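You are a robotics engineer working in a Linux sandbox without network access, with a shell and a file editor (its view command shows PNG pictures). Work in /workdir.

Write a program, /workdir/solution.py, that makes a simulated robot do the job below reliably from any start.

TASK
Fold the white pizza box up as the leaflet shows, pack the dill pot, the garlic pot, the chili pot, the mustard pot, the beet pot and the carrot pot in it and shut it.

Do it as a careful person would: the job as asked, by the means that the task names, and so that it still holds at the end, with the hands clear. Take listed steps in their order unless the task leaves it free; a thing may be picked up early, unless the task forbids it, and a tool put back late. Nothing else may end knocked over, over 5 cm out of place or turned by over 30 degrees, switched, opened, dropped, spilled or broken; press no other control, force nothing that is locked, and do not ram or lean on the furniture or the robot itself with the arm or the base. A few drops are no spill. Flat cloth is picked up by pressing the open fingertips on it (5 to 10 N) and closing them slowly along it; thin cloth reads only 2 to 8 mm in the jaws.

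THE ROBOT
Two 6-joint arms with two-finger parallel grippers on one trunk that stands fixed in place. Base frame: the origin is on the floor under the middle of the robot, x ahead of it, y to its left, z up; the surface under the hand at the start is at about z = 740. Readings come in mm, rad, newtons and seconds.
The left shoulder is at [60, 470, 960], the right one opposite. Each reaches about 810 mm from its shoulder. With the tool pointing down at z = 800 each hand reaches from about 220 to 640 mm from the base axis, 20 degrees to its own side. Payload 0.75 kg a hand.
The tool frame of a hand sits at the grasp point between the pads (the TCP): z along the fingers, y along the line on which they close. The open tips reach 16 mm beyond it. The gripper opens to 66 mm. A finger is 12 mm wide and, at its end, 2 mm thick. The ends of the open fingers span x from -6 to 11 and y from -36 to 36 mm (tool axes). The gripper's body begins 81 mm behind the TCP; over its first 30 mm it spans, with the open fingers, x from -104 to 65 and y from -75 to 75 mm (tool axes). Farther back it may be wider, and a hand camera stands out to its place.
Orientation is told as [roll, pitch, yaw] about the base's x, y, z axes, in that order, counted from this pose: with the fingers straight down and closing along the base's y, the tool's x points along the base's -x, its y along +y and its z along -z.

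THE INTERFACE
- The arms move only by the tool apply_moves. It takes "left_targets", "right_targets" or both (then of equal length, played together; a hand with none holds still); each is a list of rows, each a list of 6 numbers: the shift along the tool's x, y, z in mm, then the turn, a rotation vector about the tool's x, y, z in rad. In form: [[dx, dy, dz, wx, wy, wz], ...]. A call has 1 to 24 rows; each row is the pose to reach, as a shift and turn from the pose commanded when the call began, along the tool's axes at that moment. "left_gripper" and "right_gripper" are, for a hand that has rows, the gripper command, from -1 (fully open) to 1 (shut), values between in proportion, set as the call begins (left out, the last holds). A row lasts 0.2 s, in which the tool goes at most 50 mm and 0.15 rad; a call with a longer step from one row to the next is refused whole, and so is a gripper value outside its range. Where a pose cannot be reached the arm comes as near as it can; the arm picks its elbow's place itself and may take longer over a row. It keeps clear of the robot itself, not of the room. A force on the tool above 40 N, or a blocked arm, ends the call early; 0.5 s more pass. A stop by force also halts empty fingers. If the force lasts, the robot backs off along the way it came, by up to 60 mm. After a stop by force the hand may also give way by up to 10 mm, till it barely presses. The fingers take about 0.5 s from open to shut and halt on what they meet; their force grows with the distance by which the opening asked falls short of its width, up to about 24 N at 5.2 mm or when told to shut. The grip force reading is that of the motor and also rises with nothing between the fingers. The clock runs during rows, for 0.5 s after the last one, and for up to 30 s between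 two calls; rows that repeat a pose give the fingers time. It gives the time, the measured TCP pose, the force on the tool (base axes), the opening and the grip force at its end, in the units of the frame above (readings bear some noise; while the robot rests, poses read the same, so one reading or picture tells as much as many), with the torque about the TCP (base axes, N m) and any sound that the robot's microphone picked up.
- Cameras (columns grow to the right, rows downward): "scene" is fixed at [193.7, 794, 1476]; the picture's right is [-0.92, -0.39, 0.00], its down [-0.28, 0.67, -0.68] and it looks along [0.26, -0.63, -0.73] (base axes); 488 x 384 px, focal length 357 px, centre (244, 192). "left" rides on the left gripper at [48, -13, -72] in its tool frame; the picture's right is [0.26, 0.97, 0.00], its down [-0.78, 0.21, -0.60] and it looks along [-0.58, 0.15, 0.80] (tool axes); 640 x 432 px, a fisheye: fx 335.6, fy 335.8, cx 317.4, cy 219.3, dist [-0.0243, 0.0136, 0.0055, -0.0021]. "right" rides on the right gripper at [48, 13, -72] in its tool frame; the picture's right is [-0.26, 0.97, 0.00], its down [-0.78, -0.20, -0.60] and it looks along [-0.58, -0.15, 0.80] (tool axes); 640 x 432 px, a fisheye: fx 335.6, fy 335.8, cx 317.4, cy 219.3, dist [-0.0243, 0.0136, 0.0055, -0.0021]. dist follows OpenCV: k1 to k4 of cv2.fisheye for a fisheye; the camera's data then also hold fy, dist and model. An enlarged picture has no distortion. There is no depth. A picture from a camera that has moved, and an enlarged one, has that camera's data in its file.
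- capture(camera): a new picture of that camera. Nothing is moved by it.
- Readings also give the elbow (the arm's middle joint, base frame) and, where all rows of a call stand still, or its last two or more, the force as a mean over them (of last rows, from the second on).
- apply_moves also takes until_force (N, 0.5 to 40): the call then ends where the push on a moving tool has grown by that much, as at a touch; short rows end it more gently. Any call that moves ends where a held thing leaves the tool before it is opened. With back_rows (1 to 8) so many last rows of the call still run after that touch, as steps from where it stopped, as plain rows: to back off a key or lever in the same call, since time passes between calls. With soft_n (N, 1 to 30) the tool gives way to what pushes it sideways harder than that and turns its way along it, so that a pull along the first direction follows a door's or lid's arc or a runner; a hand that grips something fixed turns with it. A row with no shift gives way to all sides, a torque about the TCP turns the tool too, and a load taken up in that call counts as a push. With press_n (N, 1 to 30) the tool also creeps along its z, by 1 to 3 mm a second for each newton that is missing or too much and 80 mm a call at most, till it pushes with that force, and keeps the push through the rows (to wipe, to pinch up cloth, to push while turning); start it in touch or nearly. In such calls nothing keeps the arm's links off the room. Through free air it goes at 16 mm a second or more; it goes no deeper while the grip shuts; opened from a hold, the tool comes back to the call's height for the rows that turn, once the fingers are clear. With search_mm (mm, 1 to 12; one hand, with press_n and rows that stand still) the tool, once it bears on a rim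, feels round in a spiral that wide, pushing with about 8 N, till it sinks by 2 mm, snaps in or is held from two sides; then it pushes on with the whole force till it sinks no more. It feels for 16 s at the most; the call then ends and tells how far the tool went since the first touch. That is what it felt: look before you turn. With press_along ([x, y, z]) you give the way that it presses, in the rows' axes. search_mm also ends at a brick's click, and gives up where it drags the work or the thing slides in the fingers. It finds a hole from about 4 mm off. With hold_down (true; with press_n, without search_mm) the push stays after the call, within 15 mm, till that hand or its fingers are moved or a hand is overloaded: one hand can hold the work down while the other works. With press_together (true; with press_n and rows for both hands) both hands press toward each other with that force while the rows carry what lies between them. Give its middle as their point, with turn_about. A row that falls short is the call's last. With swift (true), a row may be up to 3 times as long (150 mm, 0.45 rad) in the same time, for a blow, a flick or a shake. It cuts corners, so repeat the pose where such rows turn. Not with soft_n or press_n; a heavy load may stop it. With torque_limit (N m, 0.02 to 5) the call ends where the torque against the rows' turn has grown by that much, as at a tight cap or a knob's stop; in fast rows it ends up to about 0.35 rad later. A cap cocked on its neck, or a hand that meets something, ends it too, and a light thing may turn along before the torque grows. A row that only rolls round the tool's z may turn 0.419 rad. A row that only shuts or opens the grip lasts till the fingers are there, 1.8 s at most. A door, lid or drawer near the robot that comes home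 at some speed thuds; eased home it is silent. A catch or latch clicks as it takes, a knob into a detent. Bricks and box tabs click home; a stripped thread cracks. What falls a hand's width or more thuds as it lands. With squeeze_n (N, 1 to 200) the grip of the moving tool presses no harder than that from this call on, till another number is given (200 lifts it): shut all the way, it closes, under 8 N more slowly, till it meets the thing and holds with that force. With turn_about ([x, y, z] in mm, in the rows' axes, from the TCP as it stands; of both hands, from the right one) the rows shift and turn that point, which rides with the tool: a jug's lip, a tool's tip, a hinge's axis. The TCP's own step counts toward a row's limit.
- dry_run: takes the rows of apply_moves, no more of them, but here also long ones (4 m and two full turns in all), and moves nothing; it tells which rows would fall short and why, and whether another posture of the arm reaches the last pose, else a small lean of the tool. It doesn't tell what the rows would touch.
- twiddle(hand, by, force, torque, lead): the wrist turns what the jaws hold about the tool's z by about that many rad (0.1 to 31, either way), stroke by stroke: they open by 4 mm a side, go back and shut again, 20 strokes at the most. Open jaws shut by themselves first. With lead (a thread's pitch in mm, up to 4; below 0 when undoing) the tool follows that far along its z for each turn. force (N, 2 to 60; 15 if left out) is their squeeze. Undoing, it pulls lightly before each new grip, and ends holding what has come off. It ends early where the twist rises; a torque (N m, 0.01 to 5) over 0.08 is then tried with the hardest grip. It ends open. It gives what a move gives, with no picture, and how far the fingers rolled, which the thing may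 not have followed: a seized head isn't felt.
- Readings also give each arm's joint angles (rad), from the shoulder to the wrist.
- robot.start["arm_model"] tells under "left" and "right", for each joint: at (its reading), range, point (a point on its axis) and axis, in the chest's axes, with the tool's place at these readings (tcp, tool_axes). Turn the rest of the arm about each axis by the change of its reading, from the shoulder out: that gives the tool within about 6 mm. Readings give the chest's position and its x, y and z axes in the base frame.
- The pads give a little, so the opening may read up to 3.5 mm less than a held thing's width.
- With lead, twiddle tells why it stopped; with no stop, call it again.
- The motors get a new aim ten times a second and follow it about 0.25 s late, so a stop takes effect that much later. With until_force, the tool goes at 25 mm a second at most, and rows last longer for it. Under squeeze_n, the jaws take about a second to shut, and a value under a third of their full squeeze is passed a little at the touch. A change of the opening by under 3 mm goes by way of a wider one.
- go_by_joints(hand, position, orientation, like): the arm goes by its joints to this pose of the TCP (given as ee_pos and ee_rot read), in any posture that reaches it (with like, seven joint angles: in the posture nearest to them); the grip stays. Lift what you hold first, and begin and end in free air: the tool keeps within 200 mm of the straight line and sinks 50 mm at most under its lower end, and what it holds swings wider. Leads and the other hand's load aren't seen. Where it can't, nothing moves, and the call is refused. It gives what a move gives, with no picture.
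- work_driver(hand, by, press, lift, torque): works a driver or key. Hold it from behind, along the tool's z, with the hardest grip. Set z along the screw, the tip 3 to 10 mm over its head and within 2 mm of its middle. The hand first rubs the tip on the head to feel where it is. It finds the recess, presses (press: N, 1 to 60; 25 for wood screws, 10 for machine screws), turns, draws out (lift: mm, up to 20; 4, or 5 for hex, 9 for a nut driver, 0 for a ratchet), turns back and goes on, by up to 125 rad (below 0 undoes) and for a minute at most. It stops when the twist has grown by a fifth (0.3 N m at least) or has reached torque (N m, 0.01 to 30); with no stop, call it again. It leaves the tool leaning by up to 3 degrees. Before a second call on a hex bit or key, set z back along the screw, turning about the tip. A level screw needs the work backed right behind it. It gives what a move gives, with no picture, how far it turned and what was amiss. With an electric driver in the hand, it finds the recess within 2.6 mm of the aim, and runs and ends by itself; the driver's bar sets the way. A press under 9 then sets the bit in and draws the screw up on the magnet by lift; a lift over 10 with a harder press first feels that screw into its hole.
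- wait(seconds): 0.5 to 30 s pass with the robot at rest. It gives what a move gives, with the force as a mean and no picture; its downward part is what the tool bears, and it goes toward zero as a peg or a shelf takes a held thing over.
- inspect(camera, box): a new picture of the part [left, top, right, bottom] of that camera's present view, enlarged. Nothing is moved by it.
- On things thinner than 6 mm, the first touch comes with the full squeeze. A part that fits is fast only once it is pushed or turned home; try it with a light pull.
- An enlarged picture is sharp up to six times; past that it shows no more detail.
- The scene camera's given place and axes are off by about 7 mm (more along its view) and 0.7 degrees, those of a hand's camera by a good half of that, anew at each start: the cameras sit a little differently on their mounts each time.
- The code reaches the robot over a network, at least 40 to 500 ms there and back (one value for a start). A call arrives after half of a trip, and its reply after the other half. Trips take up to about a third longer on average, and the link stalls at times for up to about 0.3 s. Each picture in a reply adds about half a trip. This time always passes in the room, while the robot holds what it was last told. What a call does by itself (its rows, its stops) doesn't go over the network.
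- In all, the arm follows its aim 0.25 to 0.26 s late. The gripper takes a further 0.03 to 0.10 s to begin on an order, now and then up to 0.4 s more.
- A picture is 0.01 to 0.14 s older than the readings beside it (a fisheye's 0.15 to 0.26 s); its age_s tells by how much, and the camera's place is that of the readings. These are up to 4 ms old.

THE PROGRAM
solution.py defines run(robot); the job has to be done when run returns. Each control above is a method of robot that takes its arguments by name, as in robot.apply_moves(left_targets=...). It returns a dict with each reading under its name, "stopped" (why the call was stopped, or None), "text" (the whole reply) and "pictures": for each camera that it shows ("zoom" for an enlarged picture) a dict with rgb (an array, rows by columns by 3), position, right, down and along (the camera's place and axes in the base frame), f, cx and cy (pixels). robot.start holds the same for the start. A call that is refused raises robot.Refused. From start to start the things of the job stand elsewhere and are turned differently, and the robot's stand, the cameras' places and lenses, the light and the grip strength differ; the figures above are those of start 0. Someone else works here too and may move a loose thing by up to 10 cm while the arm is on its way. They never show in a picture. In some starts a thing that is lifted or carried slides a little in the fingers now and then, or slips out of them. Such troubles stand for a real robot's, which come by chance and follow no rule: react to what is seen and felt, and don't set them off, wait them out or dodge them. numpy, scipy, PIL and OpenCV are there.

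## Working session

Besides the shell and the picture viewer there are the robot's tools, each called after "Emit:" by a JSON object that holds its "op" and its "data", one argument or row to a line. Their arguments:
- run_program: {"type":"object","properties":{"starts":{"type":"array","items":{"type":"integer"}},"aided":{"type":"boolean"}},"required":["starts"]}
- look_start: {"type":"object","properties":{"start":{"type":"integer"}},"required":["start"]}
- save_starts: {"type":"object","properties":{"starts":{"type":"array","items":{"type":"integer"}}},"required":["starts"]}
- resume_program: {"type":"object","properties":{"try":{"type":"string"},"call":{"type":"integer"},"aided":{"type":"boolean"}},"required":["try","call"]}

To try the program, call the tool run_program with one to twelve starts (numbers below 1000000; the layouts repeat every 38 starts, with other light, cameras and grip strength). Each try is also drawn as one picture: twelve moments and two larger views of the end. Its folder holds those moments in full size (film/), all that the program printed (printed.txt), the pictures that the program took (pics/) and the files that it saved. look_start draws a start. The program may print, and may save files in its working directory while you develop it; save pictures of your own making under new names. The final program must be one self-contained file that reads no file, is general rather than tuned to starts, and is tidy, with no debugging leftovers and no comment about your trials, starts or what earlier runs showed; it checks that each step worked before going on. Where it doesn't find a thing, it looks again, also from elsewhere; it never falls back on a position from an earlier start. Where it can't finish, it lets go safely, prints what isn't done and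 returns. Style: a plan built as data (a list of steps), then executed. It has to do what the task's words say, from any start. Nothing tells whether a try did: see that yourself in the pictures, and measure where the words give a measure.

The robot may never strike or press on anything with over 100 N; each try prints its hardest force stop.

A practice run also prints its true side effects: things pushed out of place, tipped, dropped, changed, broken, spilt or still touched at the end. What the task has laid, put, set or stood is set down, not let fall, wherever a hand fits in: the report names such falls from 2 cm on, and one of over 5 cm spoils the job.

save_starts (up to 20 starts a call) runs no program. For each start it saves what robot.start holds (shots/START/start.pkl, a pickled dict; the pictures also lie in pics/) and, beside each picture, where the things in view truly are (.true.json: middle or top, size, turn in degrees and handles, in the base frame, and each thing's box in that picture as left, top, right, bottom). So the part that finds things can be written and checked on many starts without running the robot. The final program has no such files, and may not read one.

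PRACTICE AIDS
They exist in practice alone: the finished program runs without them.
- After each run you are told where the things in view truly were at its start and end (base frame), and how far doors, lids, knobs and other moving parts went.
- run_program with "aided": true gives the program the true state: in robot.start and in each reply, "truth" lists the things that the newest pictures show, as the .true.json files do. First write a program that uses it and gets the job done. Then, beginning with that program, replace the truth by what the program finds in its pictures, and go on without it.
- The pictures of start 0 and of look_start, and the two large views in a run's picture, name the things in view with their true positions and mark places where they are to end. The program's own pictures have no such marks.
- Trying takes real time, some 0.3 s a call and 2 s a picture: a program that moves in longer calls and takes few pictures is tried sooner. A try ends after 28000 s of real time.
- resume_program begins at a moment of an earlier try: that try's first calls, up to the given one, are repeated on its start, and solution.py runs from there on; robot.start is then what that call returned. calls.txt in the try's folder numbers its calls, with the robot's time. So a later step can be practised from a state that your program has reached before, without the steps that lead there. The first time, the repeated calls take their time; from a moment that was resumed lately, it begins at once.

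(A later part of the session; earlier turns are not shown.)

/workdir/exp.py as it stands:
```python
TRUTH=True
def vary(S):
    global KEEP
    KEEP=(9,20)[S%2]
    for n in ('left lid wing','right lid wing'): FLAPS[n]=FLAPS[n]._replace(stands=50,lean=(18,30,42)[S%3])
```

```bash
cd /workdir; ls; wc -l src/*.py dbg.py exp.py; cat src/5_fold.py
```

```text
__pycache__
build.py
calfit.pkl
core.py
dbg.py
e1.py
e2.py
e3.py
e4.py
e5.py
e6.py
e7.py
exp.py
fold.py
geo.py
kin.py
lay.py
lib.py
lib0.py
mock.py
mont.py
ops.py
pics
rect.py
runs
shots
solution.py
src
start0
summ.py
t.py
tab.py
top.py
v
vis.py
  158 src/1_base.py
  131 src/2_see.py
  106 src/3_box.py
  285 src/4_arms.py
  657 src/5_fold.py
  201 src/6_pots.py
  120 src/7_plan.py
  106 dbg.py
    5 exp.py
 1769 total

# ----------------------------------------------------------------------------------------------------------- folding

class Site:
    """A hinge at which the left hand works. Its x axis points across the hinge, toward the flap.

    The inner finger is planted on the card and holds it down while the outer finger works the flap. A pose is given
    by the inner fingertip, the lean that lifts the outer finger, the jaws' width and a swivel about the vertical.
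    """

    STROKE = (((-13, 0, 3), -3, 66), ((-13, 0, 3), 44, 45), ((-40, 0, 3), 30, 20), ((-13, 0, 90), 0, 66))

    def __init__(self, bot, hinge, facing, moved=(), keys=STROKE, flips=(1, -1)):
        self.bot, self.arm, self.box = bot, bot.left, bot.box
        self.hinge, self.facing, self.moved, self.keys, self.flips = hinge, facing, moved, keys, flips
        self.down = self.outward = self.swivel = 0
        self.spot = None
        self.home = self.box.centre.copy()
        self.choose_posture()

    def choose_posture(self):
        """Choose which finger is the inner one and how the tool tilts along the hinge."""
        self.origin, self.axes = self.box.at(*self.hinge), rot_z(self.box.yaw + self.facing)
        options = []
        for self.flip, self.tilt in product(self.flips, (0, 10, -10, 18, -18, 25, -25)):
            free = min(room('left', *self.pose(*key)) for key in self.keys)
            roll = abs(inverse('left', *self.pose(*self.keys[0]))[5]) if free > 0 else 0
            options.append((min(free, 1) - abs(self.tilt) / 40 - roll / 30, free, self.flip, self.tilt))
        _, self.free, self.flip, self.tilt = max(options)

    def look(self, height=215):
        self.bot.look(self.hinge, self.moved, bearing(-self.pose(*self.keys[0])[1][:, 0]), height)
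        self.choose_posture()

    def pose(self, tip, lean, width, swivel=None):
        m = self.axes @ rot_z(self.swivel if swivel is None else swivel) @ rot_y(-lean) @ rot_x(self.tilt)
        across, along = self.flip * m[:, 0], -m[:, 2]
        R = np.c_[np.cross(across, along), across, along]
        corner = 2 * max(0, sin(lean)) + 5.5 * abs(sin(self.tilt))
        return self.origin + self.axes @ vec(*tip) + corner * UP + m[:, 0] * width / 2 - R @ TIP, R

    def tip(self):
        return (self.arm.tip(-self.flip) - self.origin) @ self.axes

    def here(self, z=3):
        return vec(*self.tip()[:2], z)

    def lean(self):
        return np.degrees(np.arcsin(self.flip * self.arm.pose()[1][2, 1]))

    def holding(self):
        return self.arm.grip_force() > 5

    def press(self, tip, lean, width=None, rows=1, mode='track', again=True, pull=0, jaws=None, **options):
        """Move while the inner finger presses down."""
        pose = self.pose(tip, lean, self.arm.opening() if width is None else width)
        for _ in range(3):
            push = pull - self.down * UP - self.outward * self.axes[:, 0]
            stop = self.arm.go(*[pose] * rows, width=jaws, mode=mode, push=push, finger=-self.flip, **options)
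            if not stop or not again:
                return stop
            mode = 'fresh'
            self.down *= .75 if 'force' in stop else 1
        return stop

    def regulate(self, force, gain=.4):
        """Bring the push toward the force wanted."""
        if not self.bot.last['stopped']:
            self.down += gain * (force - self.arm.pressing())
        self.down = np.clip(self.down, force - 9, force + 6)

    def slide_jaws(self, lean, width, force, step=7):
        """Move the outer finger while the inner one stays planted."""
        start = self.arm.opening()
        for w in np.linspace(start, width, max(1, int(np.ceil(abs(width - start) / step))) + 1)[1:]:
            self.regulate(force, .3)
            self.press(self.spot, lean, w, jaws=w)

    def hover(self, tip, lean, width, z=80):
        self.arm.rise(min(z, 80))
        self.arm.swing(*self.pose((tip[0], tip[1], z), lean, width), width=width, squeeze_n=200)

    def plant(self, tip, lean, width, force=9):
        self.spot, self.down, self.outward = vec(*tip), 0, 0
        self.arm.to(self.pose(self.spot + 5 * UP, lean, width), step=15, width=width, squeeze_n=200)
        self.arm.go(self.pose(tip, lean, width), step=2)
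        self.down = .45 * force
        self.press(tip, lean, width, mode='hold')
        if self.tip()[2] > 11:
            raise Trouble('the finger did not come down on the card')

    def leave(self, *way):
        """Lift off through poses given from the planted spot."""
        self.down = 0
        self.arm.go(*[self.pose(self.spot + shift, lean, width) for shift, lean, width in way])

    def stroke(self, angle, inset, width):
        """Squeeze the flap's edge and lean, which breaks its crease.

        Returns True if the edge slid up the outer finger instead; the inner finger then stays planted.
        """
        arm = self.arm
        self.plant((-inset, 0, 3), -2.5, width)
        self.regulate(10)
        self.press((.5 - inset, 0, 3), -2.5, width - 6, 3, 'hold', jaws=width - 12, squeeze_n=7)
        width, tip = arm.opening(), self.here()
        self.down, self.outward = 18, 4
        arm.go(self.pose(tip, -4.4, width), self.pose(tip, -2.4, width), mode='track', finger=-self.flip,
               push=-self.down * UP - self.outward * self.axes[:, 0])
        self.outward = 7
        self.regulate(22)
        self.press(tip, -2.4, width, 3, 'hold', jaws=width - 20, squeeze_n=16)
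        if angle > 14 and arm.opening() < width - 14:
            self.spot, self.down, self.outward = self.here(), min(self.down, 18), 0
            return True
        for lean in (4, 14, 24, 34, 44):
            self.regulate(22)
            if not self.press(self.here(), lean, again=False, turn=.06) and not self.holding():
                break
        if self.holding():
            self.bot.wait(8)
        self.release()
        return False

    def release(self):
        """Open, draw the box back to where it lay and lift off."""
        back = self.spot + (self.home - self.box.centre) @ self.axes
        self.spot, self.down, self.outward, lean = self.here(), min(self.down, 8), 0, self.lean()
        self.press(self.spot, lean, mode='hold')
        self.slide_jaws(lean, 66, 9, 30)
        way = (back - self.here()) * [1, 1, 0]
        if norm(way) > 5:
            self.regulate(9)
            self.press(self.here() + way * min(1, 28 / norm(way)), lean, 66, mode='fresh', step=12,
                       pull=3 * self.axes @ way / norm(way))
        self.spot = self.here()
        self.leave(((0, 0, 12), lean, 66), ((8, 0, 55), 0, 66))

    def lift_flap(self, length):
        """Get the outer finger behind the flap, with the inner one planted at the hinge."""
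        for _ in range(8):
            angle = self.box.total(*self.moved)
            width = min(66, length * cos(max(0, angle - 6)) + 18)
            self.hover((-13, 0), -3, width, 70)
            if angle > 38:
                self.plant((-10, 0, 3), -1, width, 25)
                self.down = 18
                self.slide_jaws(0, width - 14, 18)
                return
            if self.stroke(angle, 13, width):
                return
            self.look()
        raise Trouble('the flap does not come up')

    def clamp(self, most):
        """Pinch the flap upright and lean it inward."""
        self.press(self.spot, -2, squeeze_n=200)
        if self.arm.opening() > 30:
            self.slide_jaws(-2, 26, 17, 10)
        self.press(self.spot, 8)
        self.slide_jaws(8, 3, 17, 10)
        self.press(self.spot, 8, 2, 2, 'hold', jaws=0)
        for lean in (.6 * most, most):
            self.regulate(16)
            self.press(self.spot, lean, 2, turn=.08)
        self.bot.wait(5)
        self.down = 12
        self.press(self.spot, 4, 2)
        self.slide_jaws(4, 50, 9, 25)
        self.leave(((0, 0, 5), 4, 50))

    def overbend(self, length, angle):
        """Bend the standing flap well past upright, so that it springs back only to about upright."""
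        def width_for(inset):
            return (inset * sin(angle) + 1.5 + 1.5 * cos(angle)) / sin(angle - 28)

        inset = min(40, 59 - length * cos(self.box.total(*self.moved)))
        self.hover((-inset, 0), 1, 66, 70)
        self.plant((-inset, 0, 3), 1, 66, 25)
        self.down = 20
        self.slide_jaws(3, inset + 12, 20, 12)
        self.press(self.spot, 28, turn=.08)
        self.slide_jaws(28, width_for(inset) + 6, 20)
        inset = -self.tip()[0]
        self.slide_jaws(28, width_for(inset) + 1, 20)
        self.bot.wait(15)
        self.down = 15
        self.slide_jaws(28, inset + 8, 14, 8)
        self.press(self.spot, 8)
        self.slide_jaws(8, 66, 8, 20)
        self.leave(((0, 0, 77), 8, 66))


Flap = namedtuple('Flap', 'hinge facing length hinges bend stands lean', defaults=(42,))
FLAPS = {'left side': Flap((-86.5, 0), 180, 47.9, ('left side',), 152, 80),
         'right side': Flap((86.5, 0), 0, 47.9, ('right side',), 152, 80),
         'inner wall': Flap((0, -144), -90, 47.5, ('wall top', 'inner wall'), 150, 76),
         'left lid wing': Flap((-82.3, 240), 180, 39.5, ('left lid wing',), 135, 62),
         'right lid wing': Flap((82.3, 240), 0, 39.5, ('right lid wing',), 135, 62),
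         'lid flap': Flap((0, 311), 90, 42.3, ('lid flap',), 156, 91)}


def flap_site(bot, name):
    flap = FLAPS[name]
    return Site(bot, flap.hinge, flap.facing, flap.hinges)


def stand_flap(bot, name):
    """Fold a flat flap up so that it stays up."""
    flap, site = FLAPS[name], flap_site(bot, name)
    site.look()
    if bot.box.total(*flap.hinges) < 56:
        site.lift_flap(flap.length)
        site.clamp(flap.lean)
        site.look()
    for more in (0, 5, 10):
        angle = bot.box.total(*flap.hinges)
        if not 50 < angle < flap.stands:
            break
        if settle_box(bot):
            site.look()
        site.overbend(flap.length, flap.bend + more)
        site.look()
    return bot.box.total(*flap.hinges) > flap.stands - 4


def work_pose(bot, reach=372, farthest=225):
    """Where both hands work well on a box that extends this far toward the lid's end."""
    y = min(np.clip(bot.box.centre[1], 165, 225), bot.free_to - reach, farthest)
    x = np.interp(y, (105, 165, 225), (374, 403, 415))
    return vec(x, y, bot.box.centre[2]), np.interp(y, (105, 165), (-12, -6))


def drag_blank(bot, goal):
    """Press on the flat base and draw it along."""
    site = Site(bot, (0, 20), -90, keys=(((0, 0, 3), 3, 20),))
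    site.hover((0, 0), 3, 20)
    site.plant((0, 0, 3), 3, 20)
    site.regulate(8)
    way = goal - bot.box.centre
    site.press(site.spot + way @ site.axes, 3, 20, mode='fresh', step=12, pull=3 * way / norm(way))
    site.spot = site.here()
    site.leave(((0, 0, 77), 3, 20))
    bot.box.centre = goal
    bot.look()


def move_box(bot, goal, yaw):
    """Pinch a standing side wall and slide the box to a pose."""
    box, arm = bot.box, bot.left
    options = []
    for (name, m), along, heading, tilt in product(SIDES.items(), (0, -45, 45), (90, -90), (0, 12, -12, 24, -24)):
        if box.angle[name] > 60:
            held = vec(m * (86.5 + 24 * cos(box.angle[name])), along, 25)
            way = []
            for u in (0, .5, 1):
                turned = box.yaw + u * (yaw - box.yaw)
                R = tool(turned + heading, tilt)
                way.append((box.centre + u * (goal - box.centre) + rot_z(turned) @ held - R @ TIP, R))
            free = min(room('left', p + lift * UP, R) for p, R in way for lift in (0, 60))
            rolls = [inverse('left', *pose)[5] for pose in way] if free > 0 else [0]
            if np.ptp(rolls) < 3:
                options.append((min(free, 1) - abs(tilt) / 60 - abs(along) / 200 - abs(rolls[0]) / 30, way))
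    way = max(options, key=lambda option: option[0])[1]
    p, R = way[0]
    arm.rise(75)
    arm.swing(p + 55 * UP, R, width=44, squeeze_n=200)
    arm.to(way[0], step=15, within=1.5)
    arm.jaws(0, 4)
    if not 1 < arm.opening() < 8:
        raise Trouble('the side wall is not in the fingers')
    stop = arm.go(*[(p + UP, R) for p, R in way[1:]], step=12, turn=.06)
    if not stop:
        arm.to(way[-1], within=2, tries=1)
        box.centre, box.yaw = goal, yaw
    arm.jaws(30)
    bot.look(moved=tuple(SIDES), height=330 if box.total('back wall', 'lid') > 10 else 215)
    if norm(goal - box.centre) > 20 or abs(yaw - box.yaw) > 8:
        raise Trouble('the box did not follow the hand')


def settle_box(bot, reach=372, farthest=225):
    """Bring the box to its work pose, once a side wall stands. Returns whether it was moved."""
    box, (goal, yaw) = bot.box, work_pose(bot, reach, farthest)
    if max(box.angle[name] for name in SIDES) < 60 or (norm(goal - box.centre) < 17 and abs(yaw - box.yaw) < 6):
        return False
    move_box(bot, goal, yaw)
    return True


def raise_side(bot):
    """Stand up the side wall that is easier to reach among those still down."""
    settle_box(bot)
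    todo = [name for name in SIDES if name not in bot.finished]
    name = max(todo, key=lambda n: min(flap_site(bot, n).free, 1.5) - abs(flap_site(bot, n).tilt) / 20)
    if flap_site(bot, name).free < .7 and len(todo) == 2:
        drag_blank(bot, work_pose(bot)[0])
    if stand_flap(bot, name):
        bot.finished.add(name)
    return name in bot.finished


# Each pass plants the inner finger, then sweeps the outer one round it behind the ear. Points count from the ear's
# hinge, along the unfolded ear and inward; the sweep is given as (angle of the ear, distance from its hinge).
EarPass = namedtuple('EarPass', 'below plant start sweep unwind seconds')
EAR_PASSES = [EarPass(36, (7, 48), (24, -15.8), ((0, 22), (18, 25), (38, 36), (58, 45), (75, 48)), 0, 8),
              EarPass(66, (-23, 23), (40, 5), ((55, 26), (80, 26), (105, 29), (127, 32)), -28, 8),
              EarPass(77, (-41, 27), (25, 25), ((90, 32), (112, 35), (128, 38), (139, 41)), -8, 15)]


def ear_site(bot, side, end, ear_pass):
    """The site of a pass at an ear, where its finger is planted, and the swivel and width along its sweep."""
    m, n = SIDES[f'{side} side'], 1 if end == 'back' else -1
    outer = [vec(*ear_pass.start, 0)] + [r * level(e) + 1.5 * level(e - 90) for e, r in ear_pass.sweep]
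    sweep = [(m * n * bearing(d), min(66, norm(d))) for d in outer - vec(*ear_pass.plant, 0)]
    spot = vec(ear_pass.plant[0], m * n * ear_pass.plant[1], 3)
    keys = [(spot, 2, width, swivel) for swivel, width in sweep]
    return Site(bot, (m * 86.5, n * 88.2), 90 * n, (f'{side} {end} ear', f'{side} side'), keys), spot, sweep


def fold_ear(bot, side, end):
    """Swing an ear in, past square, so that it stays in."""
    settle_box(bot)
    name = f'{side} {end} ear'
    ear_site(bot, side, end, EAR_PASSES[0])[0].look()
    for _ in range(5):
        ear_pass = next((p for p in EAR_PASSES if bot.box.angle[name] < p.below), None)
        if ear_pass is None:
            break
        if ear_site(bot, side, end, ear_pass)[0].free < .35:
            move_box(bot, bot.box.centre + [-20, 0, 0], bot.box.yaw)
        site, spot, sweep = ear_site(bot, side, end, ear_pass)
        site.swivel = sweep[0][0]
        outside = spot + 7 * level(site.swivel)
        site.hover(outside, 1.5, 66)
        bot.left.go(site.pose(outside + 12 * UP, 1.5, 66), step=15)
        site.plant(spot, 1.5, 66, 25)
        site.down = 17
        for site.swivel, width in sweep[1:]:
            lean = np.degrees(1.8 / max(width, 20))
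            site.press(spot, lean, turn=.08)
            site.regulate(19)
            site.press(spot, lean, width, 2, jaws=width)
        bot.wait(ear_pass.seconds)
        site.slide_jaws(5, 26, 14, 20)
        site.swivel += ear_pass.unwind * np.sign(spot[1])
        site.press(spot, 4, 26)
        site.slide_jaws(3, 56, 9, 15)
        site.leave(((0, 0, 77), 3, 56))
        site.look()
    return bot.box.angle[name] > 73


def straighten_sides(bot):
    """Push the side walls upright again where they have sagged outward."""
    for name in SIDES:
        if bot.box.angle[name] < 83:
            site = flap_site(bot, name)
            site.hover((-22, 0), 2, 66, 75)
            site.plant((-22, 0, 3), 2, 66, 20)
            site.down = 12
            site.slide_jaws(9, 22, 12, 15)
            bot.wait(3)
            site.slide_jaws(5, 56, 9, 20)
            site.leave(((0, 0, 75), 5, 56))
            site.look()


def on_inner_wall(box, r):
    """A point on the inner wall's outer face, r from its hinge, in the front wall's site."""
    a, b, c = np.cumsum([box.angle[name] for name in FRONT])
    return 1.5 * UP + 47.9 * rising(a) + 6.8 * rising(b) + r * rising(c) + 1.5 * rising(c - 90)


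def crease_inner_wall(bot):
    settle_box(bot)
    return stand_flap(bot, 'inner wall')


def prop_front(site):
    """Plant the inner finger on the base and push the front wall upright with the outer one."""
    box, arm = site.box, site.arm
    for _ in range(6):
        ridge, edge = on_inner_wall(box, 0)[0], on_inner_wall(box, 47)[0]
        if box.angle['front wall'] > 38:
            x = max(ridge - 61, min(ridge + edge - 66, -28) / 2)
            site.hover((x, 0), -2.5, 66, 100)
            arm.go(site.pose((x, 0, 12), -2.5, 66), step=15)
            site.plant((x, 0, 3), 0, 66, 25)
            site.down = 16
            break
        inset = min(14, 63 - max(ridge + 1, edge - 5))
        site.hover((8 - inset, 0), -2.5, 66, 95)
        arm.go(site.pose((8 - inset, 0, 45), -2.5, 66), site.pose((-inset, 0, 12), -2.5, 66), step=15)
        if site.stroke(box.angle['front wall'], inset, 66):
            break
        arm.rise(95)
        site.look()
    else:
        raise Trouble('the front wall does not come up')
    site.press(site.spot, -2, squeeze_n=200)
    site.slide_jaws(-2, min(22 - min(site.spot[0], -14), arm.opening()), 16)
    site.press(site.spot, 40, turn=.08)
    site.slide_jaws(40, 25.3 - .819 * site.tip()[0], 16)


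def raise_front(bot):
    """Fold the front wall up against the ears."""
    settle_box(bot)
    site = Site(bot, (0, -91.7), -90, FRONT)
    site.look()
    prop_front(site)
    bot.wait(15)
    site.slide_jaws(40, 66, 9, 12)
    site.leave(((-45, 0, 55), 40, 66), ((-25, 0, 100), 10, 66))
    site.moved = FRONT + tuple(SIDES)
    site.look()
    return bot.box.angle['front wall'] > 42


class Hold:
    """The right hand's shut fingertips, which press on the box and keep it still while the left hand works."""

    def __init__(self, bot, poses, force, left_poses, card=None):
        """Take the pose that is freest and keeps farthest from the left hand and from the card."""
        self.arm, self.push = bot.right, 0
        left = np.concatenate([balls('left', *pose, 50) for pose in left_poses])
        options = []
        for p, R in poses:
            if min(room('right', p, R), room('right', *self.above(p, R))) > .1:
                q = inverse('right', p, R)
                aim = forward('right', q + strain('right', q, -force * UP))[:2]
                margins = [room('right', p, R), room('right', *aim) + .3]
                if min(margins) > 0:
                    body = balls('right', p, R)
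                    margins.append((min(gap(left, body), gap(left, balls('right', *aim)) + 10) - 8) / 24)
                    margins.append(2 if card is None else (gap(card, body) + 2) / 10)
                    options.append((min(margins) + np.minimum(margins, 2).mean() / 5, p, R))
        if not options:
            raise Trouble('the right hand cannot reach the box')
        self.pose = p, R = max(options, key=lambda option: option[0])[1:]
        self.arm.swing(*self.above(p, R), width=0, squeeze_n=200)
        self.arm.to((p + 45 * UP, R), (p + 16 * UP, R), step=20, within=1.2, tries=3)
        self.arm.go((p + 3 * UP, R), step=3)

    @staticmethod
    def above(p, R):
        return p + 60 * UP - 40 * R[:, 2], R

    @classmethod
    def on_front(cls, bot, height, force, left_poses):
        """The fingers lie nearly level across the top of the front wall."""
        box, poses = bot.box, []
        for x, turn, (tilt, spin) in product((-64, -52), range(-40, 1, 10), ((62, 60), (56, 90), (62, -60), (62, 120))):
            R = tool(box.yaw + 90 + turn, tilt, spin)
            poses.append((box.at(x, -78, height) - R @ TIP, R))
        return cls(bot, poses, force, left_poses)

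    @classmethod
    def on_base(cls, bot, force, left_poses, card):
        box, poses = bot.box, []
        for y, turn, tilt, spin in product((-26, -34), (-30, -15, 0), (18, 24, 30, 36), (0, 90, 135, 180, -135, -90)):
            R = tool(box.yaw + 90 + turn, tilt, spin)
            poses.append((box.at(-35, y, 3) - R @ TIP, R))
        return cls(bot, poses, force, left_poses, card)

    def press(self, force, forward_push=0):
        """Bring the downward push to about this force."""
        for _ in range(5):
            missing = force - self.arm.pressing()
            if self.push and abs(missing) < 3.5:
                return
            self.push = np.clip(self.push + np.clip(.75 * missing, -15, 9), 2, force + 4)
            push = forward_push * self.arm.bot.box.axes()[:, 1] - self.push * UP
            if self.arm.go(self.pose, mode='hold', push=push):
                self.push *= .7
                self.arm.go(self.pose, push=-self.push * UP)
                return

    def leave(self):
        self.arm.go(self.pose, mode='hold')
        p, R = self.arm.pose()
        self.arm.go((p + 12 * UP, R), (p + 45 * UP, R), self.above(p, R), step=20)
        self.arm.park()


# The inner fingertip (x, z), the lean and the jaws' width: out from under the inner wall and onto it; then round it.
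ROLL_OVER = [(-18, 10, 40, 66), (-40, 10, 25, 66), (-57, 14, 0, 66), (-57, 66, 0, 66)]
ROLL_DOWN = [(-33, 62, 0, 48), (-33, 48, 0, 44), (-34, 37, 0, 40)]
ROLL_PINCH = [(-33, 30, 0, 35), (-31, 24, 0, 31), (-27, 19, 0, 26), (-22, 15, 0, 21), (-18, 13, 0, 15), (-13, 12, 0, 10)]
KEEP = 9


def front_locked(box):
    return box.angle['front wall'] > 84 and box.total('wall top', 'inner wall') > 168


def roll_front(bot):
    """Roll the inner wall over the ears and press its tabs home."""
    settle_box(bot)
    straighten_sides(bot)
    box, arm = bot.box, bot.left
    keys = [((x, 0, z), lean, width) for x, z, lean, width in ROLL_OVER + ROLL_DOWN[::2] + ROLL_PINCH[-1:]]
    site = Site(bot, (48, -91.7), -90, FRONT, keys + [((-20, 0, 100), -3, 66)], flips=(-1,))
    site.look()
    if front_locked(box):
        return True
    prop_front(site)
    box.centre = box.centre + site.axes @ ((site.here() - site.spot) * [1, 1, 0])
    box.angle['front wall'], clicks = 90, bot.clicks
    site.origin = box.at(*site.hinge)
    hold = Hold.on_front(bot, 55, 28, [site.pose(*key) for key in keys])
    site.spot = site.here()
    hold.press(20, 3)
    site.slide_jaws(40, 66, 9, 15)
    arm.go(*[site.pose((x, 0, z), lean, width) for x, z, lean, width in ROLL_OVER], step=15)
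    for x, z, lean, width in ROLL_DOWN:
        arm.go(site.pose((x, 0, z), lean, width), step=6, width=width)
    hold.press(KEEP, 2)
    for x, z, lean, width in ROLL_PINCH:
        site.down = 7
        site.press((x, 0, z), lean, width, 2, jaws=width)
        if site.tip()[2] > z + 18:
            raise Trouble('the inner wall does not fold down')
    arm.jaws(0)
    if not 6 < arm.opening() < 13:
        raise Trouble('the inner wall is not in the fingers')
    for force, width in ((24, 9), (31, 9), (31, 13), (31, 0), (12, 14), (33, 14), (33, 0), (33, 10), (33, 13)):
        if bot.clicks > clicks:
            break
        hold.press(force, 2)
        arm.jaws(width, squeeze_n=16)
    hold.leave()
    width = 30 if bot.clicks > clicks else 66
    site.spot = site.here(site.tip()[2])
    arm.go(*[site.pose(site.spot + [-.7 * (width - 15), 0, 2], 0, width)] * 3, width=width, squeeze_n=200)
    site.leave(((-.7 * (width - 15), 0, 90), 0, width))
    if bot.clicks > clicks:
        box.angle.update(dict.fromkeys(FRONT, 90))
    site.moved = FRONT + tuple(SIDES)
    site.look()
    return front_locked(box)


def raise_lid_flap(bot, name):
    settle_box(bot)
    return stand_flap(bot, name)


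LID_BEND = 124


class Lid(Site):
    """The back wall and the lid, which swing about the back wall's hinge from 0 (flat) to 180 (shut)."""

    def __init__(self, bot):
        keys = ((220, 0, 15), 0, 3), ((165, 0, 30), -20, 66), ((108, 0, 200), 50, 3), ((-150, 0, 60), -10, 24)
        super().__init__(bot, (0, 91.6), 90, ('back wall', 'lid'), keys)

    def angle(self):
        back, lid = self.box.angle['back wall'], self.box.total('back wall', 'lid')
        x, _, z = 48.5 * rising(back) + 171 * rising(lid)
        return lid if back > 80 else np.degrees(np.arctan2(z, x))

    def look(self, height=370):
        self.bot.left.rise(height - 110)
        self.bot.look((0, 110), self.moved, bearing(-self.pose(*self.keys[0])[1][:, 0]), height)
        self.choose_posture()

    @staticmethod
    def corner(angle):
        """Where the lid meets its flap."""
        return 1.5 * UP + 48.5 * rising(min(angle, 90)) + 171 * rising(angle)

    def pinching(self, angle):
        """The pose that holds the lid by its flap."""
        lean = max(0, angle - 7)
        return self.pose(self.corner(angle) + 13 * rising(lean + 90) - [1, 0, 0], lean, 2)

    def pushing(self, angle, away=0, width=66):
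        """The pose with the outer finger behind the lid, just short of the corner."""
        lean = np.interp(angle, (130, 180), (-20, -10))
        along = max(angle, 90 + lean)
        tip = self.corner(angle) - 22 * rising(along) + (1.5 + away) * rising(along - 90)
        tip[0] += np.interp(angle, (140, 155, 168, 176), (0, 5, 5, 0))
        tip[2] = max(tip[2], 4)
        return self.pose(tip - width * rising(lean), lean, width)

    def push_to(self, end):
        """Come down behind the lid and swing it forward."""
        start = self.angle()
        p, R = self.pushing(start, 8)
        self.arm.swing(p - 70 * R[:, 2], R, width=66, squeeze_n=200)
        self.arm.to((p, R), step=15, within=2, tries=2)
        if self.arm.go(*[self.pushing(a) for a in np.arange(start, end, 5)], self.pushing(end), step=12):
            raise Trouble('the lid does not swing')


def raise_lid(bot):
    """Break the back wall's and the lid's creases, so that the lid stands open."""
    settle_box(bot, 350, 150)
    box, arm, lid = bot.box, bot.left, Lid(bot)
    bot.look(FLAPS['lid flap'].hinge, ('lid flap',))
    lid.look()
    card = box.bent(('back wall', 'lid'), (90, LID_BEND - 90)).balls()
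    hold = Hold.on_base(bot, 22, [lid.pinching(58), lid.pushing(LID_BEND)], card)
    hold.press(22)
    if lid.angle() < 4:
        lid.hover((208, 0), 0, 30, 75)
        arm.to(lid.pose(lid.corner(0) + [-13, 0, 13], 0, 30), step=15)
        arm.go(*[lid.pinching(0)] * 3, width=0)
        if not 1 < arm.opening() < 7:
            raise Trouble('the lid flap is not in the fingers')
        if arm.go(*[lid.pinching(a) for a in range(4, 59, 6)], step=15):
            raise Trouble('the lid does not lift')
        bot.wait(6)
        arm.go(*[lid.pinching(a) for a in (50, 42, 34, 28)], step=15)
        arm.jaws(40)
        p, R = arm.pose()
        arm.go((p - 55 * R[:, 2], R), width=66)
        lid.look()
    lid.push_to(LID_BEND)
    bot.wait(20)
    arm.go(*[lid.pushing(a) for a in range(LID_BEND - 5, 49, -5)], step=12)
    p, R = arm.pose()
    arm.go((p - 70 * R[:, 2], R), step=12)
    box.angle.update({'back wall': 45, 'lid': 15})
    hold.leave()
    lid.look()
    return box.angle['back wall'] > 25


def lid_shut(box):
    return box.angle['back wall'] > 84 and box.angle['lid'] > 84


def shut_lid(bot):
    """Swing the lid down, with its flaps inside the walls, and press it home."""
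    arm, lid = bot.left, Lid(bot)
    lid.look()
    hold = Hold.on_front(bot, 50, 12, [lid.pushing(132)])
    hold.press(12)
    lid.push_to(132)
    arm.go(*[lid.pushing(132, width=24)] * 3, width=24)
    hold.leave()
    for angle in (140, 148, 155, 160, 164, 168, 172, 176, 180):
        arm.go(lid.pushing(angle, width=24), step=6)
    arm.go(*[lid.pushing(180, width=24)] * 2, mode='hold', push=-10 * UP, finger=lid.flip)
    bot.wait(30)
    p, R = arm.pose()
    for z in (3, 8, 16, 30, 60, 120):
        arm.go((p + z * UP, R), step=6)
    lid.look()
    bot.wait(20)
    lid.look()
    return lid_shut(bot.box)
```

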